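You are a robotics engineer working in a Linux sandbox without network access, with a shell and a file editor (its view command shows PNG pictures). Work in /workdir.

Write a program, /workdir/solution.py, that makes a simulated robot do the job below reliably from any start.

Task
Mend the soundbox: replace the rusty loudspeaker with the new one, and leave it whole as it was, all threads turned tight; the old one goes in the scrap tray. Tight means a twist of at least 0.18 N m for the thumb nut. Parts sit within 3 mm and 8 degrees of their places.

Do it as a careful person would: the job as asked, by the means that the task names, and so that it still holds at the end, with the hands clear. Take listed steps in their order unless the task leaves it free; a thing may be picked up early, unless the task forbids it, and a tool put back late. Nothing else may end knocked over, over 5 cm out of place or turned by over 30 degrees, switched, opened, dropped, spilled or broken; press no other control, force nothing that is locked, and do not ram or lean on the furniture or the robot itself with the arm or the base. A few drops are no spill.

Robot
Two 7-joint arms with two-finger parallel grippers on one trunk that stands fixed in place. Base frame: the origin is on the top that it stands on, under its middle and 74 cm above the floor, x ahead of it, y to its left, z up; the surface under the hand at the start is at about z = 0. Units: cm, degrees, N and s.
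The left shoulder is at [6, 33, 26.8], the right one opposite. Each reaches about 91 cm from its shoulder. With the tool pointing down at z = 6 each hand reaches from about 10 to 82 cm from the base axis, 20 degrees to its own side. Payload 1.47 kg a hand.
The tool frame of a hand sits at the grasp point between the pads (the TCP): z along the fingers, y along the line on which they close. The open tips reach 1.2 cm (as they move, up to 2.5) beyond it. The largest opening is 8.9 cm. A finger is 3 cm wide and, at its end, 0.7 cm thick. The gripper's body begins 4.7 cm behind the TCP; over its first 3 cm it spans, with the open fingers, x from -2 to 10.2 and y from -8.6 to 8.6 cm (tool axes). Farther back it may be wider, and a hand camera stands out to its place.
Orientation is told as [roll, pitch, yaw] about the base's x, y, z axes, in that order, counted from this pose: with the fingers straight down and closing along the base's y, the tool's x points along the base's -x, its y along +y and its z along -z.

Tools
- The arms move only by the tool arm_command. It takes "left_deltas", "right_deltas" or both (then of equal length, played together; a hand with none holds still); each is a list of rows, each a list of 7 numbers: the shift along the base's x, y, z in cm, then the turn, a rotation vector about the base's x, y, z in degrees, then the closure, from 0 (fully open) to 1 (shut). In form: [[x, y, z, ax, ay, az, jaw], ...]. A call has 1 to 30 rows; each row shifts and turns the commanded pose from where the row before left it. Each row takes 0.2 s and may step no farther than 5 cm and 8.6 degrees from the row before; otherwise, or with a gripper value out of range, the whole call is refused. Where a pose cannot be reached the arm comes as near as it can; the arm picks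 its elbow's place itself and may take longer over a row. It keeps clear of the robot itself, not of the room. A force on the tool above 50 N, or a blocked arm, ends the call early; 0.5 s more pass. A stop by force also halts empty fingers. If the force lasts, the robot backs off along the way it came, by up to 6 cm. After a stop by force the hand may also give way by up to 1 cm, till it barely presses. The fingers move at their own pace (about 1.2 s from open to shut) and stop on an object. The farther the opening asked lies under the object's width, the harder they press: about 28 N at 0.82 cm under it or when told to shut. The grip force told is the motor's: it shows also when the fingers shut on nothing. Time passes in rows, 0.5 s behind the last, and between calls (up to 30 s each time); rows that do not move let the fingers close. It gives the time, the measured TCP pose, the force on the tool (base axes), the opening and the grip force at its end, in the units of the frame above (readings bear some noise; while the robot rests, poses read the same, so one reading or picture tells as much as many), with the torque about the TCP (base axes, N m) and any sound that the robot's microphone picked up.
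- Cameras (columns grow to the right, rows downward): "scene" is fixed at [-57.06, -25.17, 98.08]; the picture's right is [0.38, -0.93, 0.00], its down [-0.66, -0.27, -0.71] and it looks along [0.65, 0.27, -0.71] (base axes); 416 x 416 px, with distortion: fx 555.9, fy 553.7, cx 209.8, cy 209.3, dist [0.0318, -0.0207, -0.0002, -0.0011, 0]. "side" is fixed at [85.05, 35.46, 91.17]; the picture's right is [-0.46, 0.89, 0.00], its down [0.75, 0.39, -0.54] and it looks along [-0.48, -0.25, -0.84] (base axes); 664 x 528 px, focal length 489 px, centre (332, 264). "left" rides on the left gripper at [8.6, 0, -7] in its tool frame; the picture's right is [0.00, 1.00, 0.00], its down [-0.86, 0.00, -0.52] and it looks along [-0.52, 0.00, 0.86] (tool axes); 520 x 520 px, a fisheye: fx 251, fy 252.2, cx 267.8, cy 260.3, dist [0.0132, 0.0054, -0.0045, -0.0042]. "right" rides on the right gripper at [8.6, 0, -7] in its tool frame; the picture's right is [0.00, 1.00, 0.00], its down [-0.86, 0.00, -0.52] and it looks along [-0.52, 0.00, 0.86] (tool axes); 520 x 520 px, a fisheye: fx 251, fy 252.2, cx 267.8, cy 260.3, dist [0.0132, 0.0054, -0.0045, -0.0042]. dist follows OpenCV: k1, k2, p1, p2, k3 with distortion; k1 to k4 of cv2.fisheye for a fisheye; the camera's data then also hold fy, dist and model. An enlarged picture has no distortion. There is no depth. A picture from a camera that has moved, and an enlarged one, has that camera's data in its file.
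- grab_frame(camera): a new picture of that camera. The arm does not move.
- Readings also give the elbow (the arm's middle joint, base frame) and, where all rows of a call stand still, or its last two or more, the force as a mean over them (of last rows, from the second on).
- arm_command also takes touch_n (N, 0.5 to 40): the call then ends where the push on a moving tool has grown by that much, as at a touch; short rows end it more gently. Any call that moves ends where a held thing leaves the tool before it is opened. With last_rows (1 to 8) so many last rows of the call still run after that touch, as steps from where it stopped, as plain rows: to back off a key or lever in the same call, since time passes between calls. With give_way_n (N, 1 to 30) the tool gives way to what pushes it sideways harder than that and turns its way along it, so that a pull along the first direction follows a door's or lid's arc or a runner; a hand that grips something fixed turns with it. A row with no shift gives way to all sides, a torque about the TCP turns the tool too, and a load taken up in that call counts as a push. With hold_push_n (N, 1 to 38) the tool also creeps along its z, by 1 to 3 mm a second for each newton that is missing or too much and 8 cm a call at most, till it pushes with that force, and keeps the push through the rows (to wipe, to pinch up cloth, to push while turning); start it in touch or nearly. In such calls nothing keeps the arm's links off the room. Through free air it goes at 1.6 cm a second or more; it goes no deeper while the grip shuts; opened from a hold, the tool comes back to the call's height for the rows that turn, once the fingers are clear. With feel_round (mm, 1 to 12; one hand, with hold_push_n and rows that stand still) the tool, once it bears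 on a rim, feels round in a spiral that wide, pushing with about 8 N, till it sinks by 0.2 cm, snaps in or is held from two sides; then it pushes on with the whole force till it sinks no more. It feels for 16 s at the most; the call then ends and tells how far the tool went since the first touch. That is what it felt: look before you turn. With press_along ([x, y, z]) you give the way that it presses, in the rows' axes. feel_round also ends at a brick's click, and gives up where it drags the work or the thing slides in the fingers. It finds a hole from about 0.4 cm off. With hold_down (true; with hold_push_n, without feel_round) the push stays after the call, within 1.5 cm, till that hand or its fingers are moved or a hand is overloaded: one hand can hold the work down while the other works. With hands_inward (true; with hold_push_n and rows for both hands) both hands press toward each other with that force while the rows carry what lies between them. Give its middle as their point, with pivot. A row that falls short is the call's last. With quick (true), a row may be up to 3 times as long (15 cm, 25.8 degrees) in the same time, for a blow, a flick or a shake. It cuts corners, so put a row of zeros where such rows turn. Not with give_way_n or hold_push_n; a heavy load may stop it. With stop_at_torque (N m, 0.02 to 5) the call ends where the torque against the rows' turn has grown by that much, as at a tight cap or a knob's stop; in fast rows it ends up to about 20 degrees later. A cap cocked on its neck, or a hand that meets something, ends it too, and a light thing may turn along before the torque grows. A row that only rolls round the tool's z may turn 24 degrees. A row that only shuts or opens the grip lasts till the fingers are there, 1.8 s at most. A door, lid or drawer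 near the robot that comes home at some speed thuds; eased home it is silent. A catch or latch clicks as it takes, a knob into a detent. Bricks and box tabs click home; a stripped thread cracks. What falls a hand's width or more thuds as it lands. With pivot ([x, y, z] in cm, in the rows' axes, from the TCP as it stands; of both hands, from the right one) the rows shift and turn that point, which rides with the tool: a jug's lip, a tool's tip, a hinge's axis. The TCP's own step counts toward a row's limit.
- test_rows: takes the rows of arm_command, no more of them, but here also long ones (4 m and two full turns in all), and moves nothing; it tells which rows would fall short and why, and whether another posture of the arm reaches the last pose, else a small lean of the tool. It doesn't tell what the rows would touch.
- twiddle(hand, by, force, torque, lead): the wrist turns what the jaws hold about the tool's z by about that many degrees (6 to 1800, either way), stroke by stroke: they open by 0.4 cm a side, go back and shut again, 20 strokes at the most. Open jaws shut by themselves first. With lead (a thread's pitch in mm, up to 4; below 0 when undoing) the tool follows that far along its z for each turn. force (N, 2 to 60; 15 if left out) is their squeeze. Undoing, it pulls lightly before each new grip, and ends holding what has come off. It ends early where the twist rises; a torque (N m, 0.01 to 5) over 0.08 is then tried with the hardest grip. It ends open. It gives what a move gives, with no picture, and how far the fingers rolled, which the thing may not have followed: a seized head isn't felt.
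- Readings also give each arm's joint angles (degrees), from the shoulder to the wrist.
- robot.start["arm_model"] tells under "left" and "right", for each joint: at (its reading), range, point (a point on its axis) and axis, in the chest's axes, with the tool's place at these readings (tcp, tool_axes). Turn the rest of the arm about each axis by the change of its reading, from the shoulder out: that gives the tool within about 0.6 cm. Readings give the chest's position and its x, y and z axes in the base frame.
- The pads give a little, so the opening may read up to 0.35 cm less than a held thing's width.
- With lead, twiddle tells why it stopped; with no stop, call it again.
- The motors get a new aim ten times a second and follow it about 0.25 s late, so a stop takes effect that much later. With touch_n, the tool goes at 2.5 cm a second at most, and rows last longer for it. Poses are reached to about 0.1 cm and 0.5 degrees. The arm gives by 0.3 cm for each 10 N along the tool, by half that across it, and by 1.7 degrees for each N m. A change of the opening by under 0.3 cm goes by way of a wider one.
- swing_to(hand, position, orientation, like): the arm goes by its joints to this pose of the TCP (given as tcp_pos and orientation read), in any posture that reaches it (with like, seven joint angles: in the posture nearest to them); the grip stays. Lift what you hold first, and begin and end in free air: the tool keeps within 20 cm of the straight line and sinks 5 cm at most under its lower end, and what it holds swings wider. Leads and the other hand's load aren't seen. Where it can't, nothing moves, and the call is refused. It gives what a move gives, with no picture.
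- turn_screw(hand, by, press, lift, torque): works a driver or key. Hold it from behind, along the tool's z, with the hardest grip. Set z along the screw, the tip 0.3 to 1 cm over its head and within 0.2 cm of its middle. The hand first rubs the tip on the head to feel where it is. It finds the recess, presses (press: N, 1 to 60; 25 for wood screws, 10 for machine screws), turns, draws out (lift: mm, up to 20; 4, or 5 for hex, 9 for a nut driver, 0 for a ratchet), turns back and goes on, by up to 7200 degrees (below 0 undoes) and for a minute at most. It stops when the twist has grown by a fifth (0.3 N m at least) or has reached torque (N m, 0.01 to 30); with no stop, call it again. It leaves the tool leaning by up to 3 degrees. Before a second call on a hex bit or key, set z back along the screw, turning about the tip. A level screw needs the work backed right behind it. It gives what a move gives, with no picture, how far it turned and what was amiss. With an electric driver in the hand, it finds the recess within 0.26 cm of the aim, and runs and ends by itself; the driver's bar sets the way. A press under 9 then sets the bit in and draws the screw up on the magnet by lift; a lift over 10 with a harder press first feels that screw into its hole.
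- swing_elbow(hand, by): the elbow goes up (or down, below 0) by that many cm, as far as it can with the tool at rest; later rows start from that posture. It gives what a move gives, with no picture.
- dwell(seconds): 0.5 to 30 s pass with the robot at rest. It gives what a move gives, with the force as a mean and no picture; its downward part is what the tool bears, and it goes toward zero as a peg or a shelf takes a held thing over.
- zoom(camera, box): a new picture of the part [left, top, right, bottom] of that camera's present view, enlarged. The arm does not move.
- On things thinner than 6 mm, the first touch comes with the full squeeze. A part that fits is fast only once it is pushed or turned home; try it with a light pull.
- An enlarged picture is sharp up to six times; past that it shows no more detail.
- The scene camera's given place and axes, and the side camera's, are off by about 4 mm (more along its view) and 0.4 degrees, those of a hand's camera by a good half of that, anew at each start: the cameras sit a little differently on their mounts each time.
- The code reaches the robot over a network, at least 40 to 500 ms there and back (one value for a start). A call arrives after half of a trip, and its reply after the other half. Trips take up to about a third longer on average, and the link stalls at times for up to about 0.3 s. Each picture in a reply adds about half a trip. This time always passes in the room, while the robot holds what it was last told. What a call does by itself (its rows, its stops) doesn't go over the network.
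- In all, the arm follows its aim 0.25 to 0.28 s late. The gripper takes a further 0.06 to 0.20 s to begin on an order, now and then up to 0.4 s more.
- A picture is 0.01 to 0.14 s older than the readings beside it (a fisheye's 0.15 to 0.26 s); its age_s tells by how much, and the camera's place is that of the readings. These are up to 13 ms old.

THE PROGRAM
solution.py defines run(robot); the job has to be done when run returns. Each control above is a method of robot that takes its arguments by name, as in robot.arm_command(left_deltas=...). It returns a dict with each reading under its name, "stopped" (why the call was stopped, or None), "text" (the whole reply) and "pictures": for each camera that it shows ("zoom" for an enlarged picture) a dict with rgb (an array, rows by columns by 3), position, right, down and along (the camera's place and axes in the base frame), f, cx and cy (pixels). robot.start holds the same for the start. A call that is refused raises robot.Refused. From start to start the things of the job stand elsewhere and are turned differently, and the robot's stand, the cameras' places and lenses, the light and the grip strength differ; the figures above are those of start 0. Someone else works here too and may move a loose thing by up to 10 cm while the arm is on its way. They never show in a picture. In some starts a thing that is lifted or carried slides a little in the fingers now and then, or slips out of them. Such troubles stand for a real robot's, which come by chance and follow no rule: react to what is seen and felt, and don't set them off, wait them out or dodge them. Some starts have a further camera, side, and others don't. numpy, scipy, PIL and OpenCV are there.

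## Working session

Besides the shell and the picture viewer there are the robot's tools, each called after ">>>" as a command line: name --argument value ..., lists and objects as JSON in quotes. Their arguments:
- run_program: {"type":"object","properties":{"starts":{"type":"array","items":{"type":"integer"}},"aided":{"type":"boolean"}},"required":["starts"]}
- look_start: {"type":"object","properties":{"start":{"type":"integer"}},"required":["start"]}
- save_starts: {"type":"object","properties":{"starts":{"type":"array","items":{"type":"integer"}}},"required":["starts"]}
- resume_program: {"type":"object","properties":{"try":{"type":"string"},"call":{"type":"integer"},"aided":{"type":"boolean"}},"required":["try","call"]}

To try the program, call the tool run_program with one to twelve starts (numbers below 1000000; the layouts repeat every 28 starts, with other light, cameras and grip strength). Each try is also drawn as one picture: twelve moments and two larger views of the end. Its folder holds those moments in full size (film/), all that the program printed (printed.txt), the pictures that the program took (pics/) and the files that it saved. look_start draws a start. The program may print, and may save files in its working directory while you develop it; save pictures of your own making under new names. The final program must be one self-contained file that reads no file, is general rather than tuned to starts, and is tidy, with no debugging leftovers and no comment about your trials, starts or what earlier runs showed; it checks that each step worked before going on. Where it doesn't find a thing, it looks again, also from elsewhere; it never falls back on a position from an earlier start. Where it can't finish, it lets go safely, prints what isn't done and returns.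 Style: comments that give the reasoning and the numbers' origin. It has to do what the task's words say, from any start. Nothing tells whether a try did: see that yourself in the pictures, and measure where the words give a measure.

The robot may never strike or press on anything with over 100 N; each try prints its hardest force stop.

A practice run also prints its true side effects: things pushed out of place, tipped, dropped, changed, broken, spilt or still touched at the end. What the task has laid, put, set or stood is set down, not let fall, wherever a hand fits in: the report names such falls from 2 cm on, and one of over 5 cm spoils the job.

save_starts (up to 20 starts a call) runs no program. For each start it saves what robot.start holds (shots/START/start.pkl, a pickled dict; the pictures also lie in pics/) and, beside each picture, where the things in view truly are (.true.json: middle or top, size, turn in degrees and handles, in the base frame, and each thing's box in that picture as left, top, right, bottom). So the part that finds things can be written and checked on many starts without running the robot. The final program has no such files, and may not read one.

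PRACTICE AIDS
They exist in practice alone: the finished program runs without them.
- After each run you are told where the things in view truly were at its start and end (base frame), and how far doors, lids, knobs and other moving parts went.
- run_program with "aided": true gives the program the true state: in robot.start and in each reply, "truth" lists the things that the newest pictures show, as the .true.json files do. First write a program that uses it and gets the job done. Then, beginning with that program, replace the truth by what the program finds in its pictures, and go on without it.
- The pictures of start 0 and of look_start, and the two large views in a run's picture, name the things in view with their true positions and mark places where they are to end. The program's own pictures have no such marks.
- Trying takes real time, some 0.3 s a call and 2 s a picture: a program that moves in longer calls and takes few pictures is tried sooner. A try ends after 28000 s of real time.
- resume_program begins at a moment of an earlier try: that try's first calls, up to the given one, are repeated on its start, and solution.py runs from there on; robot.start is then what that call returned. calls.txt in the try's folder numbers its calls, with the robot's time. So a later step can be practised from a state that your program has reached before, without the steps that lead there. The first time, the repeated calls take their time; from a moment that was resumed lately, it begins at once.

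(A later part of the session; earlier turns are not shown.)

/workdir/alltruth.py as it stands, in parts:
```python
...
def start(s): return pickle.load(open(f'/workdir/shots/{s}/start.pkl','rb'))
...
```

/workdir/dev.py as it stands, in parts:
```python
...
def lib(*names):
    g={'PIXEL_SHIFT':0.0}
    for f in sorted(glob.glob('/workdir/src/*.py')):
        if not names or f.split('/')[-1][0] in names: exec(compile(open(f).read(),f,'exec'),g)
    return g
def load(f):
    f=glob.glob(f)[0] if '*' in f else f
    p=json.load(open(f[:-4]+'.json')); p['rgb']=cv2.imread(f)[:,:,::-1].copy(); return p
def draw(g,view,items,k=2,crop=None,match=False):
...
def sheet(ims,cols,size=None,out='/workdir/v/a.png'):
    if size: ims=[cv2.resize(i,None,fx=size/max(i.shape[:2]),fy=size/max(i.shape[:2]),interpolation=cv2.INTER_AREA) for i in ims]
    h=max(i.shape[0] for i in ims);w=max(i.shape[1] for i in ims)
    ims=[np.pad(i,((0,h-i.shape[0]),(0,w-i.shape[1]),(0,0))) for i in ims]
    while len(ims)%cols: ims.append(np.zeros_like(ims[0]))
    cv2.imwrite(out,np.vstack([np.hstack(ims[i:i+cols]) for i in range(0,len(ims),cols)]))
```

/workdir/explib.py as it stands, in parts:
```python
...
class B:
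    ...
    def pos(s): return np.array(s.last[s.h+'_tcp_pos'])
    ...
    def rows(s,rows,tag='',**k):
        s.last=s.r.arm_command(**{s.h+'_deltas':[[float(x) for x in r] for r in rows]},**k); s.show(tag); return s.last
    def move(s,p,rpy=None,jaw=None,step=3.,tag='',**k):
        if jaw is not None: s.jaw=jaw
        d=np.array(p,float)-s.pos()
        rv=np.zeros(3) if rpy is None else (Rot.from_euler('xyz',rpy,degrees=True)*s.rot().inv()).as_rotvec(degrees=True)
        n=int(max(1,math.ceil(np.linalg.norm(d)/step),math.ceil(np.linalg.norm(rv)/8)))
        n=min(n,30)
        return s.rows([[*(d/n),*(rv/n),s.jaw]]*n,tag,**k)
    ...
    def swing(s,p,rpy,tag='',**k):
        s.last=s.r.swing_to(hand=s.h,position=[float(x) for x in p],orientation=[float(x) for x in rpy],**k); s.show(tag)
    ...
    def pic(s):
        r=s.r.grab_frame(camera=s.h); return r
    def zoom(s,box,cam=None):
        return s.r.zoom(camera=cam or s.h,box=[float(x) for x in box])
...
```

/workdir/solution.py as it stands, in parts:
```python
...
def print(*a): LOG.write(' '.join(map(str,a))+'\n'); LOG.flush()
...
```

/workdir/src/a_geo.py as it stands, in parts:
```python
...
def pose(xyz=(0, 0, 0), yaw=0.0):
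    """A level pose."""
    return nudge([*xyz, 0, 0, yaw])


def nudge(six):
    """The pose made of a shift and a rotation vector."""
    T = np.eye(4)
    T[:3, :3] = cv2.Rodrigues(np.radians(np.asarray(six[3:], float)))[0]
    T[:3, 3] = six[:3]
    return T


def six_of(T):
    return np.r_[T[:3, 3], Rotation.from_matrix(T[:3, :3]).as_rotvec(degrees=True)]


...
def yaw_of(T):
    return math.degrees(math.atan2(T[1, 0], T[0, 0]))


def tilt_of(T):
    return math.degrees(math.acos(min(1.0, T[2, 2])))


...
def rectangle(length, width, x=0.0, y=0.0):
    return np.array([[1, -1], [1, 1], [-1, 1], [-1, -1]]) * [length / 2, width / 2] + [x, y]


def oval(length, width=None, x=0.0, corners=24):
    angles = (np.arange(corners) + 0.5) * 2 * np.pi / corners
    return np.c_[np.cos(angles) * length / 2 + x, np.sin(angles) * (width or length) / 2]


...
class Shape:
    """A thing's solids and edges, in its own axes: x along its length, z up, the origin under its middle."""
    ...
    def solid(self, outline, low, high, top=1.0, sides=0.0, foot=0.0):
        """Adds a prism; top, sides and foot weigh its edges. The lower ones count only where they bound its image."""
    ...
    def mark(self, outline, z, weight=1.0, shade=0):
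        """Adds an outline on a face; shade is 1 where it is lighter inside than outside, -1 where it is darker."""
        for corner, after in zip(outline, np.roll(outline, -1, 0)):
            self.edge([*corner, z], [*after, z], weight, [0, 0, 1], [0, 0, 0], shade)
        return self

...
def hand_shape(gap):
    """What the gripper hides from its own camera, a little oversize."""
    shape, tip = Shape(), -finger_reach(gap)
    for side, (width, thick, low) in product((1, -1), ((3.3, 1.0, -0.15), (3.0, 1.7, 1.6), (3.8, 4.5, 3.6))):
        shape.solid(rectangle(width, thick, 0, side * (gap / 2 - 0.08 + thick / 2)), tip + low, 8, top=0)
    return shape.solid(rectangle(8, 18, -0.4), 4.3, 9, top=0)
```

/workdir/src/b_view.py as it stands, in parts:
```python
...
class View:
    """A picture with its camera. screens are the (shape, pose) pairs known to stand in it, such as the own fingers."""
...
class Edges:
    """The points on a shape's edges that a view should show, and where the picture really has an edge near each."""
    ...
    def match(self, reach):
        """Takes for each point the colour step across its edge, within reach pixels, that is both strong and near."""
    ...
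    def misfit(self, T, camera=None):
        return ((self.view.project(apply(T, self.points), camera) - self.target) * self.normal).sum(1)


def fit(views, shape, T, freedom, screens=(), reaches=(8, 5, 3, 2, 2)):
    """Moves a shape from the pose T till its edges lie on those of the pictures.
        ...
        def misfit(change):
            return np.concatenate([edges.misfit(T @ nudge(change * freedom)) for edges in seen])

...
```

```bash
cd /workdir && cat > fitdims.py <<'E'
from dev import *
g=lib('a','b'); g['PIXEL_SHIFT']=.5; globals().update(g)
def panel(d):
    s=Shape().solid(rectangle(23,13),0,d['bz'],top=1).solid(rectangle(d['L'],d['W']),d['bz'],2.8,top=1,sides=1,foot=1)
    for y in(1,-1):
        pass
    return s
def cover(d):
    s=Shape().solid(rectangle(d['L'],d['W']),0,d['H'],sides=1,foot=1).solid(rectangle(3.6,1.62),d['H'],5.85,top=0)
    for k in(1,-1):
        s.mark(rectangle(d['hx'],d['hy'],k*5.9),d['H'])
        for i in range(4): s.mark(rectangle(d['vw'],d['vl'],k*(d['v0']+i*d['vs'])),d['H'],shade=1)
    return s
def strap(d):
    s=Shape().solid(rectangle(d['L'],d['W']),0,.2).solid(rectangle(d['bl'],d['bw']),.2,d['H'],foot=1,sides=1)
    for k in(1,-1): s.mark(rectangle(d['hx'],d['hy'],k*5.9),.2)
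    return s
def speaker(d):
    s=Shape().solid(rectangle(d['L'],d['W']),0,.2).solid(oval(d['md']),2,d['H']).solid(oval(3,2.5),0,2,top=0)
    s.mark(oval(d['ol'],d['ow']),d['oz'],shade=-1)
    for k in(1,-1): s.mark(rectangle(d['hx'],d['hy'],k*5.9),.2)
    return s
def nut(d):
    s=Shape().solid(oval(2.6/math.cos(math.pi/12),corners=12),0,d['H'],sides=1,foot=1)
    return s.mark(oval(d['hd'],corners=12),d['H'])
def mkview(f,gap):
    v=View(load('runs/'+f)); v.hand=v.told@inv(CAMERA_MOUNT); v.screens=[(hand_shape(gap),v.hand)]; return v
def dims(make,d,obs,fixed=(),out=True):
    keys=[k for k in d if k not in fixed]
    Ts=[]
    for v,T,scr in obs:
        T,sc=fit([v],make(d),T,[.5,.5,.2,1,1,3],scr,reaches=(16,10,6,4,3,2)); Ts.append(T)
    for reach in(6,4,3,2,2):
        sh=make(d); data=[]
        for (v,_,scr),T in zip(obs,Ts):
            e=Edges(v,sh,T,scr).match(reach)
            a,b=sh.edges[:,:3],sh.edges[:,3:6]
            t=np.clip(((e.points[:,None]-a)*(b-a)).sum(2)/((b-a)**2).sum(1),0,1)
            w=norm(a+t[...,None]*(b-a)-e.points[:,None],axis=2).argmin(1)
            data.append((e,w,t[np.arange(len(w)),w]))
        def res(x):
            dd={**d,**dict(zip(keys,x))}; E=make(dd).edges; r=[]
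            for i,(e,w,t) in enumerate(data):
                e.points=E[w,:3]+t[:,None]*(E[w,3:6]-E[w,:3]); c=x[len(keys)+6*i:][:6]
                r+= [e.misfit(Ts[i]@nudge(c))*np.sqrt(e.trust/np.maximum(e.weight,1e-6)),c*.01]
            return np.concatenate(r+[(x[:len(keys)]-[d[k] for k in keys])*.1])
        x=least_squares(res,np.r_[[d[k] for k in keys],np.zeros(6*len(obs))],loss='cauchy',f_scale=reach/4,diff_step=None,max_nfev=15).x
        d={**d,**dict(zip(keys,x))}; Ts=[T@nudge(x[len(keys)+6*i:][:6]) for i,T in enumerate(Ts)]
    print(make.__name__,{k:round(float(v),3) for k,v in d.items()})
    for T in Ts: print('   ',T[:3,3].round(2),round(yaw_of(T),1),round(tilt_of(T),2))
    return [draw(g,v,[(make(d),T)]+[(s,t) for s,t in scr],k=2) for (v,_,scr),T in zip(obs,Ts)]
def blank(s): s.edges=s.edges[:0]; return s
if __name__=='__main__':
    P=pose((38.3,12.7,0),-103); up=lambda z:P@pose((0,0,z))
    cd=dict(L=14.6,W=5.9,H=4.5,hx=.6,hy=.6,vw=.12,vl=4.2,v0=2.4,vs=.55)
    cs=[(blank(cover(cd)),up(2.8))]
    ims=dims(panel,dict(L=21,W=11,bz=.4),[(mkview('009_start0/pics/117_zoom.png',8.85),P,[]),(mkview('009_start0/pics/120_zoom.png',8.85),P,[]),(mkview('007_start0/pics/061_zoom.png',8.85),P,cs),(mkview('007_start0/pics/057_zoom.png',8.85),P,cs)])
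    o=[(mkview(f'007_start0/pics/{n}_zoom.png',8.85),up(2.8),[]) for n in('054','057','061')]
    v=mkview('007_start0/pics/068_zoom.png',1.62); o.append((v,v.hand@pose((0,0,-7.25)),[]))
    ims+=dims(cover,cd,o,fixed=())
    sheet(ims,4,500)
E
time python3 fitdims.py
```

```text
panel {'L': 21.167, 'W': 11.038, 'bz': 0.425}
    [38.38 12.57  0.29] -102.4 0.08
    [38.33 12.88  0.36] -102.6 0.12
    [38.38 12.59  0.28] -102.5 0.1
    [38.35 12.84  0.33] -102.5 0.18
cover {'L': 14.554, 'W': 5.843, 'H': 4.466, 'hx': 0.604, 'hy': 0.585, 'vw': 0.129, 'vl': 4.374, 'v0': 2.499, 'vs': 0.499}
    [37.98 12.75  3.35] -102.5 0.26
    [38.34 12.93  3.38] -102.4 0.45
    [38.48 12.58  3.34] -102.5 0.31
    [38.35 12.92 11.22] -103.1 0.17
real	0m3.742s
user	0m5.970s
sys	0m0.182s
```

View /workdir/v/a.png

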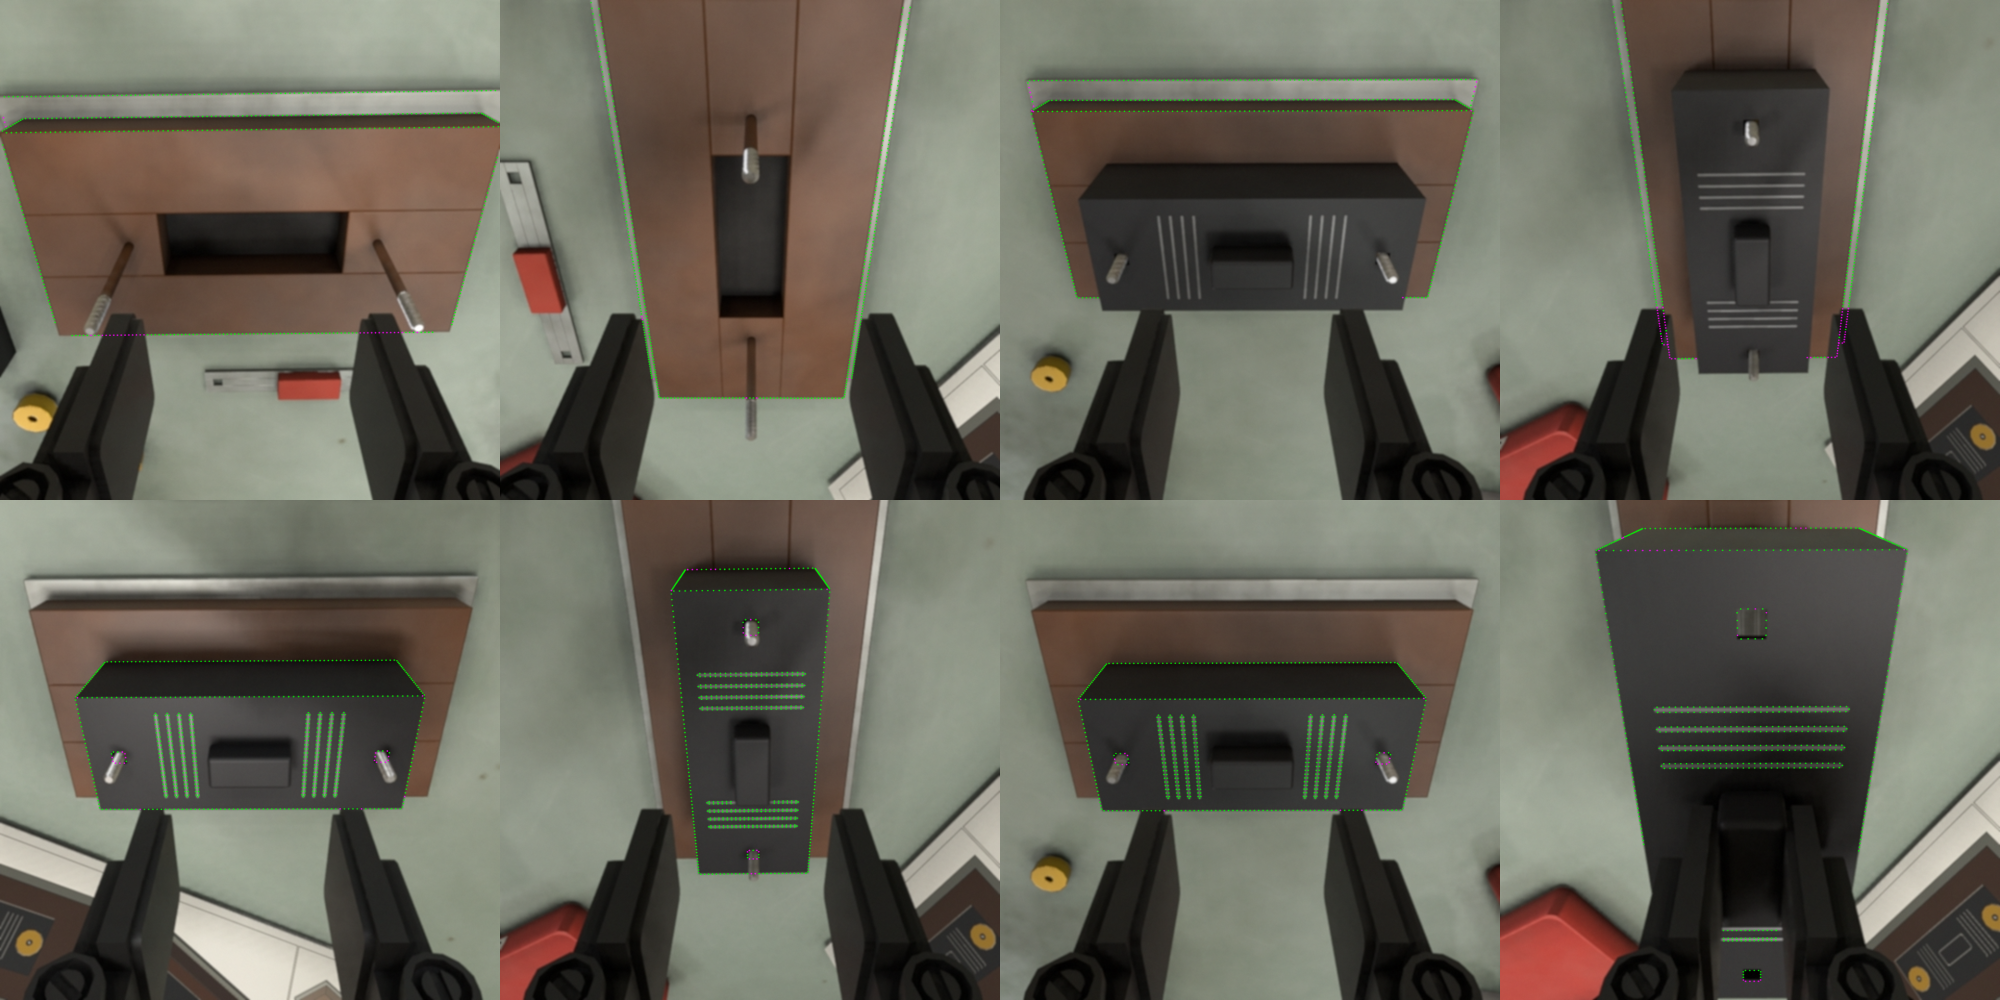

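```bash
cd /workdir && python3 - <<'E'
from alltruth import *
for s in (0,10,12,20):
    st=start(s); print(s,st['chest position'],[ (k,st['arm_model'][k]['joints'][0]['point'] if 'joints' in st['arm_model'][k] else list(st['arm_model'][k])) for k in('left','right')], [k for k in st if not k.startswith(('left','right'))])
print(start(0)['arm_model']['left'])
E
cat explib.py > solution.py; cat >> solution.py <<'E'

import json,pickle
def wrap(a): return (a+180)%360-180
LOG=open('log.txt','w')
def print(*a): LOG.write(' '.join(map(str,a))+'\n'); LOG.flush()
def run(robot):
    r=robot.start
    tr={t['name']:t for t in r['truth']}
    P=tr['speaker panel']; c=np.array(P['centre'][:2])
    hand='left' if c[1]>0 else 'right'; sg=1 if hand=='left' else -1
    L=B(robot,'left'); Rr=B(robot,'right'); rows={}
    for b in(L,Rr): rows[b.h+'_deltas']=[[0,0,(38-b.pos()[2])/5,0,0,0,0]]*5
    r=robot.arm_command(**rows); L.last=Rr.last=r
    b=L if hand=='left' else Rr
    az=math.degrees(math.atan2(c[1]-33*sg,c[0]-6))
    b.swing([c[0]+3,c[1],32],[0,0,wrap(az-180)],like=[-sg*az,-45,0,130,0,95,0])
    data=[]
    def shot(box=None):
        r=b.zoom(box or [130,120,405,395]); d={k:v for k,v in r.items() if k not in('text',)}; data.append(d)
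    for rel,h,dx,dy in((0,14,0,0),(0,22,0,0),(45,18,0,0),(90,14,0,0),(90,22,0,0),(120,18,2,0),(45,14,-3,2),(0,18,3,-3),(-45,18,0,0),(-90,14,0,0),(-90,22,0,0),(-120,18,0,2),(-60,11,0,0),(0,11,0,0)):
        yaw=rel+az-180; off=0.604*(h+7)-8.6-2
        b.move([c[0]-math.cos(math.radians(yaw))*off+dx,c[1]-math.sin(math.radians(yaw))*off+dy,5+h],[0,0,yaw]); b.rows([[0]*7]*2); shot()
    shot([200,190,335,325]); data.append({k:v for k,v in b.pic().items() if k!='text'})
    pickle.dump(data,open('data.pkl','wb'))
    steps=[]
    def st(d,n=1):
        b.rows([[x/n for x in d]+[0]]*n+[[0]*7]); steps.append((d,b.last[hand+'_tcp_pos'],b.last[hand+'_orientation']))
    for ax in(0,1):
        for v in(.02,.02,.02,.02,.02,.05,.05,-.02,-.02,-.02,-.02,-.02,-.05,-.05,.1,-.1):
            d=[0]*6; d[ax]=v; st(d)
    for v in(.1,.1,.1,.3,-.1,-.1,-.1,-.3): st([0,0,0,0,0,v])
    for v in(-.5,-.5,-.5,-.5,2,-.5,-.5,-.5,-.5,2,-2): st([0,0,v,0,0,0],3)
    json.dump(steps,open('steps.json','w'))
E
```

```text
0 [0.0, -0.02, 26.79] [('left', ['at', 'range', 'point', 'axis', 'slides', 'tcp', 'tool_axes']), ('right', ['at', 'range', 'point', 'axis', 'slides', 'tcp', 'tool_axes'])] ['stopped', 'text', 'time', 'chest position', 'chest axes', 'pictures', 'arm_model']
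10 [-0.01, -0.01, 26.81] [('left', ['at', 'range', 'point', 'axis', 'slides', 'tcp', 'tool_axes']), ('right', ['at', 'range', 'point', 'axis', 'slides', 'tcp', 'tool_axes'])] ['stopped', 'text', 'time', 'chest position', 'chest axes', 'head pan, tilt', 'pictures', 'arm_model']
12 [-0.02, 0.01, 26.79] [('left', ['at', 'range', 'point', 'axis', 'slides', 'tcp', 'tool_axes']), ('right', ['at', 'range', 'point', 'axis', 'slides', 'tcp', 'tool_axes'])] ['stopped', 'text', 'time', 'chest position', 'chest axes', 'pictures', 'arm_model']
20 [0.01, 0.02, 26.81] [('left', ['at', 'range', 'point', 'axis', 'slides', 'tcp', 'tool_axes']), ('right', ['at', 'range', 'point', 'axis', 'slides', 'tcp', 'tool_axes'])] ['stopped', 'text', 'time', 'chest position', 'chest axes', 'pictures', 'arm_model']
{'at': [-39.3, -34.09, 30.72, 130.62, 16.91, 80.02, 163.88], 'range': [[-175.0, 175.0], [-116.0, 118.0], [-175.0, 175.0], [-3.0, 181.0], [-175.0, 175.0], [-95.0, 178.0], [-175.0, 175.0]], 'point': [[6.0, 33.0, 0.0], [6.0, 33.0, 0.0], [-6.71, 22.6, 24.27], [-2.12, 22.89, 26.8], [32.15, 30.44, 28.16], [32.15, 30.44, 28.16], [39.45, 32.55, 18.46]], 'axis': [[0.0, 0.0, -1.0], [-0.6333, 0.7739, 0.0], [0.4338, 0.355, -0.8281], [-0.2171, 0.9332, 0.2863], [-0.9462, -0.2733, 0.1735], [-0.2775, 0.9607, -0.0001], [0.0001, 0.0001, 1.0]], 'slides': [False, False, False, False, False, False, False], 'tcp': [39.45, 32.55, 3.48], 'tool_axes': [[-1.0, 0.0001, 0.0001], [0.0001, 1.0, -0.0001], [-0.0001, -0.0001, -1.0]]}
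```

>>> run_program --starts '[0,12,9]' --aided true

```text
start 0: the program ran to its end; ended at 122 s after 97 calls; force stops 0; side effects: none; picture: runs/013_start0/film.png
truly, at the start (base frame, cm): speaker panel middle [38.3, 12.7, 4.5], turned -103.0 degrees; new loudspeaker middle [60.2, 37.6, 2.3], turned -136.0 degrees; rear cover middle [38.3, 12.7, 5.7], turned -103.0 degrees; thumb nut middle [39.6, 18.4, 8.0], turned -103.0 degrees; thumb nut middle [36.9, 6.9, 8.0], turned -103.0 degrees; pod scrap top [13.4, -10.3, 0.4], turned -161.0 degrees; leaflet middle [60.2, -2.1, 13.3], turned -132.0 degrees; spares board middle [53.3, 40.2, 0.8], turned -147.0 degrees; scrap tray middle [13.4, -10.3, 1.5], turned -161.0 degrees
truly, at the end (base frame, cm): speaker panel middle [38.3, 12.7, 4.5], turned -103.0 degrees; new loudspeaker middle [60.2, 37.6, 2.3], turned -136.0 degrees; rear cover middle [38.3, 12.7, 5.7], turned -103.0 degrees; thumb nut middle [39.6, 18.4, 8.0], turned -103.0 degrees; thumb nut middle [36.9, 6.9, 8.0], turned -103.0 degrees; pod scrap top [13.4, -10.3, 0.4], turned -161.0 degrees; leaflet middle [60.2, -2.1, 13.3], turned -132.0 degrees; spares board middle [53.3, 40.2, 0.8], turned -147.0 degrees; scrap tray middle [13.4, -10.3, 1.5], turned -161.0 degrees

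start 12: the program ran to its end; ended at 110 s after 97 calls; force stops 0; side effects: none; picture: runs/013_start12/film.png
truly, at the start (base frame, cm): speaker panel middle [19.3, -13.2, 4.5], turned -54.0 degrees; new loudspeaker middle [25.6, 21.3, 2.8], turned -110.0 degrees; rear cover middle [19.3, -13.2, 5.7], turned -54.0 degrees; thumb nut middle [15.8, -8.4, 8.0], turned -54.0 degrees; thumb nut middle [22.8, -17.9, 8.0], turned -54.0 degrees; pod scrap top [25.1, -47.2, 0.4], turned -109.0 degrees; leaflet middle [50.9, -8.2, 13.3], turned -94.0 degrees; scrap tray middle [25.1, -47.2, 1.5], turned -109.0 degrees; spares board middle [22.0, 16.0, 0.8], turned -117.0 degrees
truly, at the end (base frame, cm): speaker panel middle [19.3, -13.2, 4.5], turned -54.0 degrees; new loudspeaker middle [25.6, 21.3, 2.8], turned -110.0 degrees; rear cover middle [19.3, -13.2, 5.7], turned -54.0 degrees; thumb nut middle [15.8, -8.4, 8.0], turned -54.0 degrees; thumb nut middle [22.8, -17.9, 8.0], turned -54.0 degrees; pod scrap top [25.1, -47.2, 0.4], turned -109.0 degrees; leaflet middle [50.9, -8.2, 13.3], turned -94.0 degrees; spares board middle [22.0, 16.0, 0.8], turned -117.0 degrees; scrap tray middle [25.1, -47.2, 1.5], turned -109.0 degrees

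start 9: the program ran to its end; ended at 99 s after 97 calls; force stops 0; side effects: none; picture: runs/013_start9/film.png
truly, at the start (base frame, cm): speaker panel middle [22.9, 17.9, 4.5], turned -160.0 degrees; new loudspeaker middle [47.1, 43.2, 2.6], turned 35.0 degrees; rear cover middle [22.9, 17.9, 5.7], turned -160.0 degrees; thumb nut middle [28.5, 19.9, 8.0], turned -160.0 degrees; thumb nut middle [17.4, 15.9, 8.0], turned -160.0 degrees; pod scrap top [14.0, -10.8, 0.4], turned -129.0 degrees; leaflet middle [49.3, -4.1, 13.3], turned -132.0 degrees; spares board middle [41.1, 36.5, 0.8], turned -162.0 degrees; scrap tray middle [14.0, -10.8, 1.5], turned -129.0 degrees
truly, at the end (base frame, cm): speaker panel middle [22.9, 17.9, 4.5], turned -160.0 degrees; new loudspeaker middle [47.1, 43.2, 2.6], turned 35.0 degrees; rear cover middle [22.9, 17.9, 5.7], turned -160.0 degrees; thumb nut middle [28.5, 19.9, 8.0], turned -160.0 degrees; thumb nut middle [17.4, 15.9, 8.0], turned -160.0 degrees; pod scrap top [14.0, -10.8, 0.4], turned -129.0 degrees; spares board middle [41.1, 36.5, 0.8], turned -162.0 degrees; leaflet middle [49.3, -4.1, 13.3], turned -132.0 degrees; scrap tray middle [14.0, -10.8, 1.5], turned -129.0 degrees
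```

```bash
cd /workdir && cat > cal1.py <<'E'
from fitdims import *
import pickle
pd=dict(L=21.1,W=11,bz=.4); cd=dict(L=14.6,W=5.86,H=4.48,hx=.6,hy=.6,vw=.13,vl=4.4,v0=2.5,vs=.5,z=2.8,sx=1)
nd=dict(H=1.5,hd=.6)
for s,hand,P in((0,'left',pose((38.3,12.7,0),-103)),(12,'right',pose((19.3,-13.2,0),-54)),(9,'left',pose((22.9,17.9,0),-160))):
    D=pickle.load(open(f'runs/013_start{s}/data.pkl','rb'))[:14]
    vs=[]
    for r in D:
        v=View(r['pictures']['zoom']); v.tcp=np.eye(4); v.tcp[:3,:3]=Rotation.from_euler('xyz',r[hand+'_orientation'],degrees=True).as_matrix(); v.tcp[:3,3]=r[hand+'_tcp_pos']
        v.screens=[(hand_shape(8.85),v.tcp)]+[(blank(nut(nd)),P@pose((k*5.9,0,7.3))) for k in(1,-1)]; vs.append(v)
    print('== start',s)
    C=P@pose((0,0,2.8))
    Ps=[fit([v],panel(pd),P,[.5,.5,.3,1,1,3],[(cover(cd),C)],reaches=(14,8,5,3,2))[0] for v in vs]
    Cs=[fit([v],cover(cd),Pv@pose((0,0,2.8)),[.5,.5,.3,1,1,3],reaches=(5,3,2))[0] for v,Pv in zip(vs,Ps)]
    data=[]
    for v,Pv,Cv in zip(vs,Ps,Cs):
        o=[]
        for sh,T,scr in((panel(pd),Pv,[(cover(cd),Cv)]),(cover(cd),Cv,[])):
            e=Edges(v,sh,T,scr,spacing=8).match(2); a,b=sh.edges[:,:3],sh.edges[:,3:6]
            t=np.clip(((e.points[:,None]-a)*(b-a)).sum(2)/((b-a)**2).sum(1),0,1)
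            w=norm(a+t[...,None]*(b-a)-e.points[:,None],axis=2).argmin(1); o.append((e,w,t[np.arange(len(w)),w]))
        data.append(o)
    pk=['L','W','bz']; ck=['L','W','H','vw','vl','v0','vs','z']
    for mode in('told','tcp'):
        def res(x):
            p={**pd,**dict(zip(pk,x[12:15]))}; c={**cd,**dict(zip(ck,x[15:]))}; Es=[panel(p).edges,cover(c).edges]
            Pp=P@pose((x[6],x[7],0),x[8]); Cp=Pp@pose((x[9],x[10],c['z']),x[11]); r=[]
            for v,o in zip(vs,data):
                cam=(v.told if mode=='told' else v.tcp@CAMERA_MOUNT)@nudge(x[:6])
                for (e,w,t),E,T in zip(o,Es,(Pp,Cp)):
                    e.points=E[w,:3]+t[:,None]*(E[w,3:6]-E[w,:3]); r.append(e.misfit(T,cam)*np.sqrt(e.trust))
            return np.concatenate(r)
        f=least_squares(res,np.r_[np.zeros(12),[pd[k] for k in pk],[cd[k] for k in ck]],loss='soft_l1',max_nfev=20)
        print(mode,'rms',np.sqrt((f.fun**2).mean()).round(3),'mount',f.x[:6].round(2),'P',f.x[6:12].round(2),dict(zip(pk,f.x[12:15].round(3).tolist())),dict(zip(ck,f.x[15:].round(3).tolist())))
    print(np.array([six_of(inv(v.tcp)@v.told@inv(CAMERA_MOUNT)) for v in vs])[::2].round(2))
E
time python3 cal1.py; python3 - <<'E'
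import json,numpy as np
for s in(0,12):
    S=json.load(open(f'/workdir/runs/013_start{s}/steps.json')); p0=np.r_[S[0][1],S[0][2]]-S[0][0]; c=np.zeros(6); o=[]
    for d,p,r in S:
        c=c+d; e=np.r_[p,r]-p0-c; o.append(f"{int(np.argmax(np.abs(d)))}:{max(d,key=abs):+.2f}>{e[0]*10:.1f},{e[1]*10:.1f},{e[2]*10:.1f},{e[5]:.1f}")
    print(s,' '.join(o))
E
```

```text
0 0:+0.02>0.0,0.0,0.0,0.0 0:+0.02>0.6,0.3,-0.1,0.0 0:+0.02>0.4,0.3,-0.1,0.0 0:+0.02>0.2,0.3,-0.1,0.0 0:+0.02>1.0,0.5,-0.2,0.0 0:+0.05>0.5,0.5,-0.2,0.0 0:+0.05>0.0,0.5,-0.2,0.0 0:-0.02>0.2,0.5,-0.2,0.0 0:-0.02>0.4,0.5,-0.2,0.0 0:-0.02>0.6,0.5,-0.2,0.0 0:-0.02>0.8,0.5,-0.2,0.0 0:-0.02>0.0,0.0,-0.2,0.0 0:-0.05>0.6,0.0,-0.1,0.0 0:-0.05>0.9,1.2,-0.2,0.0 0:+0.10>0.2,0.5,-0.3,0.0 0:-0.10>0.9,1.2,-0.5,0.0 1:+0.02>0.9,0.9,-0.4,0.0 1:+0.02>0.9,0.7,-0.4,0.0 1:+0.02>0.9,0.5,-0.4,0.0 1:+0.02>0.9,0.3,-0.4,0.0 1:+0.02>0.9,0.1,-0.4,0.0 1:+0.05>0.4,0.7,-0.2,0.0 1:+0.05>0.4,0.2,-0.2,0.0 1:-0.02>0.4,0.4,-0.2,0.0 1:-0.02>0.4,0.6,-0.2,0.0 1:-0.02>0.4,0.8,-0.2,0.0 1:-0.02>0.4,1.0,-0.2,0.0 1:-0.02>0.4,1.2,-0.2,0.0 1:-0.05>0.4,1.7,-0.2,0.0 1:-0.05>0.8,0.9,0.0,0.0 1:+0.10>0.2,1.1,-0.4,0.0 1:-0.10>0.8,1.2,-0.4,0.0 5:+0.10>0.7,1.3,-0.5,-0.1 5:+0.10>0.7,1.2,-0.5,0.3 5:+0.10>0.7,1.2,-0.5,0.2 5:+0.30>0.7,1.2,-0.5,-0.1 5:-0.10>0.7,1.2,-0.5,-0.0 5:-0.10>0.7,1.2,-0.5,0.1 5:-0.10>-0.4,0.8,-0.5,0.2 5:-0.30>-0.4,0.9,-0.4,0.5 2:-0.50>-0.1,0.6,-0.2,0.5 2:-0.50>0.3,0.8,-0.3,0.5 2:-0.50>-0.1,0.7,-0.2,0.4 2:-0.50>0.6,0.7,0.5,0.5 2:+2.00>0.2,0.7,0.3,-0.0 2:-0.50>0.3,0.7,-0.5,-0.0 2:-0.50>-0.3,0.4,-0.3,-0.0 2:-0.50>0.0,0.7,-0.8,-0.0 2:-0.50>0.5,0.6,-0.4,-0.0 2:+2.00>0.3,0.1,0.0,-0.0 2:-2.00>0.5,0.4,-0.5,-0.0
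12 0:+0.02>-0.0,0.0,0.0,0.0 0:+0.02>1.0,-0.9,-0.1,0.0 0:+0.02>0.1,0.3,-0.1,0.0 0:+0.02>-0.1,0.3,-0.1,0.0 0:+0.02>0.9,0.6,0.1,0.0 0:+0.05>0.8,-0.4,0.0,0.0 0:+0.05>0.3,-0.4,0.0,0.0 0:-0.02>0.5,-0.4,0.0,0.0 0:-0.02>0.7,-0.4,0.0,0.0 0:-0.02>0.9,-0.4,0.0,0.0 0:-0.02>1.1,-0.4,0.0,0.0 0:-0.02>0.2,-0.9,0.8,0.0 0:-0.05>-0.7,-0.2,-0.2,0.0 0:-0.05>-0.1,-0.3,-0.1,0.0 0:+0.10>0.3,0.4,0.0,0.0 0:-0.10>0.3,-0.3,-0.2,0.0 1:+0.02>0.3,-0.5,-0.2,0.0 1:+0.02>0.3,-0.7,-0.2,0.0 1:+0.02>0.3,-0.9,-0.2,0.0 1:+0.02>-0.1,0.0,-0.2,0.0 1:+0.02>-0.1,-0.3,-0.2,0.0 1:+0.05>-0.1,-0.8,-0.2,0.0 1:+0.05>0.7,0.1,0.7,0.0 1:-0.02>0.9,-1.0,0.6,0.0 1:-0.02>0.8,-0.7,0.6,0.0 1:-0.02>0.8,-0.5,0.6,0.0 1:-0.02>0.9,-0.3,0.6,0.0 1:-0.02>0.6,-0.2,0.2,0.0 1:-0.05>0.6,0.2,0.2,0.0 1:-0.05>0.8,0.1,0.1,0.0 1:+0.10>0.5,-0.2,0.3,0.0 1:-0.10>0.8,-0.3,0.4,0.0 5:+0.10>0.8,-0.2,0.4,-0.1 5:+0.10>0.8,-0.2,0.4,-0.2 5:+0.10>0.8,-0.2,0.4,0.2 5:+0.30>0.8,-0.2,0.4,-0.1 5:-0.10>0.8,-0.2,0.4,-0.0 5:-0.10>0.8,-0.2,0.4,0.1 5:-0.10>0.8,-0.2,0.4,0.2 5:-0.30>0.8,-0.2,0.3,-0.0 2:-0.50>0.1,-0.4,0.0,-0.0 2:-0.50>0.4,-1.4,-0.1,-0.0 2:-0.50>-0.0,-1.0,0.1,-0.0 2:-0.50>0.3,-0.3,0.5,-0.0 2:+2.00>0.9,0.3,0.1,-0.0 2:-0.50>0.4,-0.2,0.2,-0.0 2:-0.50>0.4,-0.6,0.0,-0.0 2:-0.50>0.3,-0.9,-0.5,-0.0 2:-0.50>-0.0,-0.1,-0.3,-0.0 2:+2.00>0.4,-0.5,-0.5,-0.0 2:-2.00>-0.7,-1.0,-0.9,-0.0Traceback (most recent call last):
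  File "/workdir/cal1.py", line 9, in <module>
    v=View(r['pictures']['zoom']); v.tcp=np.eye(4); v.tcp[:3,:3]=Rotation.from_euler('xyz',r[hand+'_orientation'],degrees=True).as_matrix(); v.tcp[:3,3]=r[hand+'_tcp_pos']
                                                                                           ~^^^^^^^^^^^^^^^^^^^^^
KeyError: 'left_orientation'

real	0m0.880s
user	0m0.625s
sys	0m0.168s
```

```bash
cd /workdir && python3 - <<'E'
import pickle,re
D=pickle.load(open('runs/013_start0/data.pkl','rb')); print(list(D[0]),list(D[-1]))
s=open('cal1.py').read()
s=s.replace("    for r in D:\n","    import re; LG=[l for l in open(f'runs/013_start{s}/log.txt') if l.startswith(' t ')][1:]\n    for i,r in enumerate(D):\n        m=re.findall(r'\\[[^\\]]*\\]',LG[2*i+1]); r[hand+'_tcp_pos']=eval(m[0]); r[hand+'_orientation']=eval(m[1])\n")
open('cal1.py','w').write(s)
E
time python3 cal1.py
```

```text
['stopped', '1.51 times; it has an f, cx and cy of its own', 'truth', 'pictures'] ['stopped', 'taken', 'truth', 'pictures']
== start 0
told rms 0.499 mount [-0.06 -0.06  0.38 -0.05  0.03  0.01] P [ 0.1   0.06  0.09  0.    0.02 -0.02] {'L': 21.093, 'W': 11.022, 'bz': 0.4} {'L': 14.672, 'W': 5.915, 'H': 4.468, 'vw': 0.172, 'vl': 4.425, 'v0': 2.515, 'vs': 0.503, 'z': 2.814}
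tcp rms 0.522 mount [-0.04 -0.02  0.35 -0.08  0.02  0.07] P [ 0.02 -0.05 -0.03 -0.    0.02 -0.02] {'L': 21.074, 'W': 11.023, 'bz': 0.4} {'L': 14.661, 'W': 5.917, 'H': 4.461, 'vw': 0.173, 'vl': 4.426, 'v0': 2.513, 'vs': 0.503, 'z': 2.828}
[[-0.11  0.05  0.08 -0.07  0.01  0.04]
 [ 0.    0.14  0.06  0.    0.    0.14]
 [ 0.08  0.16  0.06  0.04  0.04  0.07]
 [ 0.01  0.13  0.06 -0.02  0.07  0.05]
 [-0.12 -0.03  0.05 -0.   -0.04  0.04]
 [-0.02 -0.09  0.07 -0.04 -0.04  0.1 ]
 [-0.08 -0.05  0.03 -0.04 -0.04  0.04]]
== start 12
told rms 0.488 mount [ 0.19  0.12 -0.45 -0.07 -0.23  0.02] P [-0.01 -0.02 -0.19 -0.01  0.01 -0.01] {'L': 21.07, 'W': 11.02, 'bz': 0.379} {'L': 14.663, 'W': 5.919, 'H': 4.47, 'vw': 0.134, 'vl': 4.413, 'v0': 2.514, 'vs': 0.503, 'z': 2.793}
tcp rms 0.467 mount [ 0.21  0.18 -0.46 -0.06 -0.29  0.12] P [-0.01  0.02 -0.34 -0.01  0.01 -0.  ] {'L': 21.068, 'W': 11.031, 'bz': 0.369} {'L': 14.65, 'W': 5.92, 'H': 4.507, 'vw': 0.134, 'vl': 4.412, 'v0': 2.512, 'vs': 0.502, 'z': 2.783}
[[ 0.03 -0.02  0.04 -0.04 -0.04  0.03]
 [ 0.08 -0.04 -0.01 -0.02 -0.03 -0.03]
 [ 0.02 -0.05  0.01  0.01  0.05  0.02]
 [ 0.07 -0.05  0.02 -0.04 -0.03 -0.  ]
 [ 0.06  0.03  0.01 -0.04  0.02  0.03]
 [ 0.01  0.01  0.05  0.02 -0.01  0.06]
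 [ 0.03  0.03  0.03  0.02  0.01  0.04]]
== start 9
told rms 0.441 mount [ 0.2  -0.04  0.31 -0.17 -0.02  0.02] P [ 0.12  0.02  0.13  0.    0.01 -0.01] {'L': 21.09, 'W': 11.035, 'bz': 0.424} {'L': 14.675, 'W': 5.922, 'H': 4.508, 'vw': 0.125, 'vl': 4.411, 'v0': 2.515, 'vs': 0.502, 'z': 2.761}
tcp rms 0.426 mount [ 0.19 -0.    0.26 -0.23  0.01  0.04] P [-0.01 -0.01  0.11  0.    0.01  0.  ] {'L': 21.098, 'W': 11.041, 'bz': 0.437} {'L': 14.683, 'W': 5.929, 'H': 4.501, 'vw': 0.125, 'vl': 4.416, 'v0': 2.517, 'vs': 0.503, 'z': 2.77}
[[ 0.09  0.13  0.09  0.02  0.06  0.04]
 [ 0.14  0.07  0.05 -0.05 -0.03 -0.  ]
 [ 0.17 -0.03  0.07  0.04  0.   -0.02]
 [ 0.13  0.1   0.04 -0.05 -0.01  0.04]
 [-0.03  0.13  0.09  0.03 -0.05 -0.  ]
 [-0.08  0.05  0.09  0.03  0.02 -0.03]
 [-0.08  0.07  0.04  0.01  0.03 -0.  ]]
real	0m8.345s
user	0m11.793s
sys	0m0.275s
```

```bash
cd /workdir && cat > cal2.py <<'E'
from fitdims import *
import pickle,re
pd=dict(L=21.0,W=11,bz=.4); cd=dict(L=14.6,W=5.9,H=4.48,hx=.6,hy=.6,vw=.13,vl=4.4,v0=2.5,vs=.5,z=2.8,sx=1)
nd=dict(H=1.5,hd=.6)
np.set_printoptions(suppress=True,linewidth=200)
for s,hand,P in((0,'left',pose((38.3,12.7,0),-103)),(12,'right',pose((19.3,-13.2,0),-54)),(9,'left',pose((22.9,17.9,0),-160))):
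    D=pickle.load(open(f'runs/013_start{s}/data.pkl','rb'))[:14]
    vs=[]; LG=[l for l in open(f'runs/013_start{s}/log.txt') if l.startswith(' t ')][1:]
    for i,r in enumerate(D):
        m=re.findall(r'\[[^\]]*\]',LG[2*i+1])
        v=View(r['pictures']['zoom']); v.tcp=np.eye(4); v.tcp[:3,:3]=Rotation.from_euler('xyz',eval(m[1]),degrees=True).as_matrix(); v.tcp[:3,3]=eval(m[0])
        v.mix=v.told@inv(CAMERA_MOUNT); v.mix[:3,3]=v.tcp[:3,3]
        v.screens=[(hand_shape(8.85),v.tcp)]+[(blank(nut(nd)),P@pose((k*5.9,0,7.3))) for k in(1,-1)]; vs.append(v)
    print('== start',s)
    C=P@pose((0,0,2.8))
    Ps=[fit([v],panel(pd),P,[.5,.5,.3,1,1,3],[(cover(cd),C)],reaches=(14,8,5,3,2))[0] for v in vs]
    Cs=[fit([v],cover(cd),Pv@pose((0,0,2.8)),[.5,.5,.3,1,1,3],reaches=(5,3,2))[0] for v,Pv in zip(vs,Ps)]
    data=[[Edges(v,sh,T,scr,spacing=8).match(2) for sh,T,scr in((panel(pd),Pv,[(cover(cd),Cv)]),(cover(cd),Cv,[]))] for v,Pv,Cv in zip(vs,Ps,Cs)]
    f0=vs[0].focal.copy()
    for mode,ff,idx in(('told',0,range(14)),('tcp',0,range(14)),('mix',0,range(14)),('mix',1,range(14)),('mix',0,(0,3,9)),('mix',0,(0,3)),('mix',0,(2,8))):
        def cam(v,x): return (v.told if mode=='told' else getattr(v,mode)@CAMERA_MOUNT)@nudge(x[:6])
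        def res(x,idx=idx):
            Pp=P@pose((x[6],x[7],0),x[8]); Cp=Pp@pose((x[9],x[10],2.8),x[11]); r=[x[12:]*.01]
            for i in idx:
                v=vs[i]; v.focal=f0*(1+ff*x[12:14]/100)
                for e,T in zip(data[i],(Pp,Cp)): r.append(e.misfit(T,cam(v,x))*np.sqrt(e.trust))
            return np.concatenate(r)
        f=least_squares(res,np.zeros(14),loss='soft_l1',max_nfev=20); x=f.x
        sc=np.array([least_squares(lambda y:res(np.r_[x[:6],y,x[9:]],[i]),x[6:9],loss='soft_l1').x for i in range(14)])
        print(mode,ff,len(idx),'rms',np.sqrt((f.fun**2).mean()).round(3),'mount',x[:6].round(2),'P',x[6:9].round(2),'f',x[12:].round(2),'scatter',sc.std(0).round(3),abs(sc-sc.mean(0)).max(0).round(3))
E
time python3 cal2.py
```

```text
== start 0
told 0 14 rms 0.555 mount [-0.06 -0.05  0.45  0.    0.02 -0.01] P [0.1  0.06 0.11] f [-0.  0.] scatter [0.014 0.02  0.049] [0.028 0.042 0.095]
tcp 0 14 rms 0.571 mount [-0.03 -0.    0.42 -0.04  0.01  0.04] P [ 0.02 -0.05 -0.  ] f [0. 0.] scatter [0.018 0.014 0.053] [0.036 0.03  0.118]
mix 0 14 rms 0.561 mount [-0.03  0.    0.42 -0.02 -0.01  0.13] P [ 0.01 -0.04 -0.03] f [-0.  0.] scatter [0.013 0.015 0.048] [0.026 0.026 0.096]
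mix 1 14 rms 0.548 mount [-0.03 -0.02  0.57 -0.07 -0.01  0.13] P [ 0.01 -0.04 -0.02] f [-0.62 -0.78] scatter [0.014 0.015 0.042] [0.024 0.026 0.083]
mix 0 3 rms 0.51 mount [-1.36  0.12  0.46  0.07  3.73 -6.25] P [ 0.03 -0.04  7.39] f [-0.  0.] scatter [0.306 0.276 0.051] [0.688 0.593 0.098]
mix 0 2 rms 0.48 mount [ 0.61  0.09  0.42  0.12 -1.86  2.89] P [ 0.01 -0.06 -3.34] f [-0. -0.] scatter [0.155 0.146 0.055] [0.339 0.291 0.097]
mix 0 2 rms 0.455 mount [-2.34  0.21  0.52  0.03  5.35 -8.73] P [-0.02 -0.04 10.32] f [0. 0.] scatter [0.423 0.326 0.049] [0.914 0.662 0.106]
== start 12
told 0 14 rms 0.503 mount [ 0.19  0.14 -0.39 -0.03 -0.23  0.1 ] P [-0.02 -0.03 -0.26] f [-0. -0.] scatter [0.017 0.011 0.037] [0.033 0.021 0.08 ]
tcp 0 14 rms 0.489 mount [ 0.21  0.18 -0.4  -0.05 -0.29  0.18] P [-0.01  0.02 -0.39] f [0. 0.] scatter [0.009 0.017 0.035] [0.014 0.029 0.064]
mix 0 14 rms 0.484 mount [ 0.19  0.18 -0.39 -0.04 -0.25  0.1 ] P [-0.02  0.01 -0.28] f [-0.  0.] scatter [0.01  0.016 0.036] [0.02  0.027 0.08 ]
mix 1 14 rms 0.474 mount [ 0.19  0.16 -0.26 -0.09 -0.25  0.09] P [-0.02  0.01 -0.27] f [-0.49 -0.63] scatter [0.01  0.016 0.039] [0.02  0.03  0.097]
mix 0 3 rms 0.455 mount [-0.62  0.21 -0.39 -0.01  2.02 -3.48] P [-0.02  0.01  3.96] f [ 0. -0.] scatter [0.142 0.184 0.036] [0.299 0.397 0.076]
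mix 0 2 rms 0.425 mount [ 0.91  0.29 -0.39  0.15 -2.22  3.32] P [-0.05  0.   -4.04] f [-0.  0.] scatter [0.117 0.155 0.042] [0.283 0.305 0.086]
mix 0 2 rms 0.306 mount [-0.99  0.26 -0.37  0.05  2.43 -4.39] P [-0.02  0.01  4.96] f [ 0. -0.] scatter [0.172 0.179 0.04 ] [0.305 0.355 0.084]
== start 9
told 0 14 rms 0.434 mount [ 0.19 -0.02  0.38 -0.12 -0.02  0.02] P [0.12 0.02 0.12] f [0. 0.] scatter [0.01  0.013 0.035] [0.019 0.027 0.081]
tcp 0 14 rms 0.427 mount [ 0.19  0.02  0.34 -0.17  0.02  0.03] P [-0.   -0.02  0.11] f [-0. -0.] scatter [0.009 0.015 0.042] [0.015 0.032 0.085]
mix 0 14 rms 0.409 mount [ 0.2   0.02  0.34 -0.17 -0.01  0.1 ] P [-0.   -0.02  0.04] f [-0.  0.] scatter [0.01  0.008 0.034] [0.023 0.013 0.074]
mix 1 14 rms 0.406 mount [ 0.2   0.01  0.41 -0.2  -0.01  0.11] P [-0.   -0.02  0.03] f [-0.27 -0.39] scatter [0.011 0.008 0.031] [0.024 0.012 0.054]
mix 0 3 rms 0.328 mount [-0.47  0.07  0.37 -0.07  1.91 -3.19] P [-0.01 -0.01  3.87] f [ 0. -0.] scatter [0.169 0.148 0.038] [0.379 0.281 0.088]
mix 0 2 rms 0.326 mount [ 0.62  0.16  0.38  0.11 -1.2   1.89] P [-0.01 -0.02 -2.09] f [-0.  0.] scatter [0.099 0.092 0.048] [0.225 0.207 0.11 ]
mix 0 2 rms 0.466 mount [-0.63  0.09  0.34 -0.07  1.9  -3.08] P [-0.   -0.02  3.73] f [-0. -0.] scatter [0.142 0.131 0.037] [0.293 0.299 0.085]
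real	0m7.089s
user	0m11.672s
sys	0m0.152s
```

```bash
cd /workdir
cat > fd2.py <<'E'
from fitdims import *
import fitdims
def mk(f,gap):
    v=mkview(f,gap); v.camera=v.told@nudge([-.06,-.05,.45,0,.02,0]); return v
P=pose((38.35,12.75,0),-102.6); up=lambda z:P@pose((0,0,z))
r9='009_start0/pics/%s_zoom.png'
sd=dict(L=13.4,W=1.8,bl=3.8,bw=1.75,H=1.1,hx=.6,hy=.6)
o=[(mk('008_start0/pics/087_zoom.png',5),up(5.9),[]),(mk('008_start0/pics/089_zoom.png',5),up(5.9),[])]
for n in('082','084'):
    v=mk(r9%n,1.75); o.append((v,v.hand@pose((0,0,-2.75)),[]))
ims=dims(strap,sd,o)
pd=dict(L=13.4,W=5,md=3.6,H=3.1,ol=9,ow=4.2,oz=.3,hx=.6,hy=.6)
o=[(mk(r9%'097',5),up(2.8),[]),(mk(r9%'099',5),up(2.8),[])]
v=mk(r9%'107',3.6); o.append((v,v.hand@pose((0,0,-4.3)),[]))
best=None
for n in('123','125','127','129'):
    v=mk(r9%n,8.85)
    if best is None:
        c=[fit([v],speaker(pd),pose((60.2,37.6,2.3),-136)@nudge([0,0,0,a,0,0])@pose((0,0,-1.55)),[1,1,1,10,10,5],reaches=(14,10,6,4,3,2)) for a in(21,-21)]; print([x[1] for x in c]); best=max(c,key=lambda x:x[1])[0]
    o.append((v,best,[]))
ims+=dims(speaker,pd,o)
o=[]
v=mk('010_start0/pics/026_zoom.png',2.6); o.append((v,v.hand@pose((0,0,-2.5)),[]))
v=mk('010_start0/pics/041_zoom.png',2.6); o.append((v,v.hand@pose((0,0,-2.5)),[]))
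o=[(v,max((fit([v],nut(dict(H=1.5,hd=.6)),T@pose((0,0,0),a),[.3,.3,.3,1,1,9],reaches=(25,16,8,4,3)) for a in(0,10,20)),key=lambda x:x[1])[0],s) for v,T,s in o]
ims+=dims(nut,dict(H=1.5,hd=.6),o)[:1]
sheet(ims,4,480)
E
time python3 fd2.py
```

```text
strap {'L': 13.383, 'W': 1.807, 'bl': 3.833, 'bw': 1.783, 'H': 1.017, 'hx': 0.634, 'hy': 0.631}
    [38.17 12.62  6.05] -101.9 0.86
    [38.22 12.67  6.  ] -102.2 0.4
    [38.21 12.65  6.01] -102.2 0.1
    [38.13 12.56 10.36] -102.2 0.1
[0.31495951097842306, 0.7556729947573992]
speaker {'L': 13.419, 'W': 5.014, 'md': 3.219, 'H': 3.005, 'ol': 9.024, 'ow': 4.414, 'oz': 0.533, 'hx': 0.587, 'hy': 0.59}
    [38.29 12.67  2.89] -102.5 0.18
    [38.25 12.65  2.92] -102.6 0.09
    [38.24 12.69 10.23] -102.5 0.0
    [59.97 37.95  1.03] -136.0 20.61
    [59.96 37.87  1.05] -136.0 20.61
    [59.97 37.92  1.03] -136.2 20.69
    [59.91 37.92  0.96] -136.2 20.88
nut {'H': 1.281, 'hd': 0.58}
    [39.87 18.45 10.19] 33.2 0.83
    [39.82 18.5   7.71] 33.1 0.0
real	0m6.593s
user	0m10.840s
sys	0m0.088s
```

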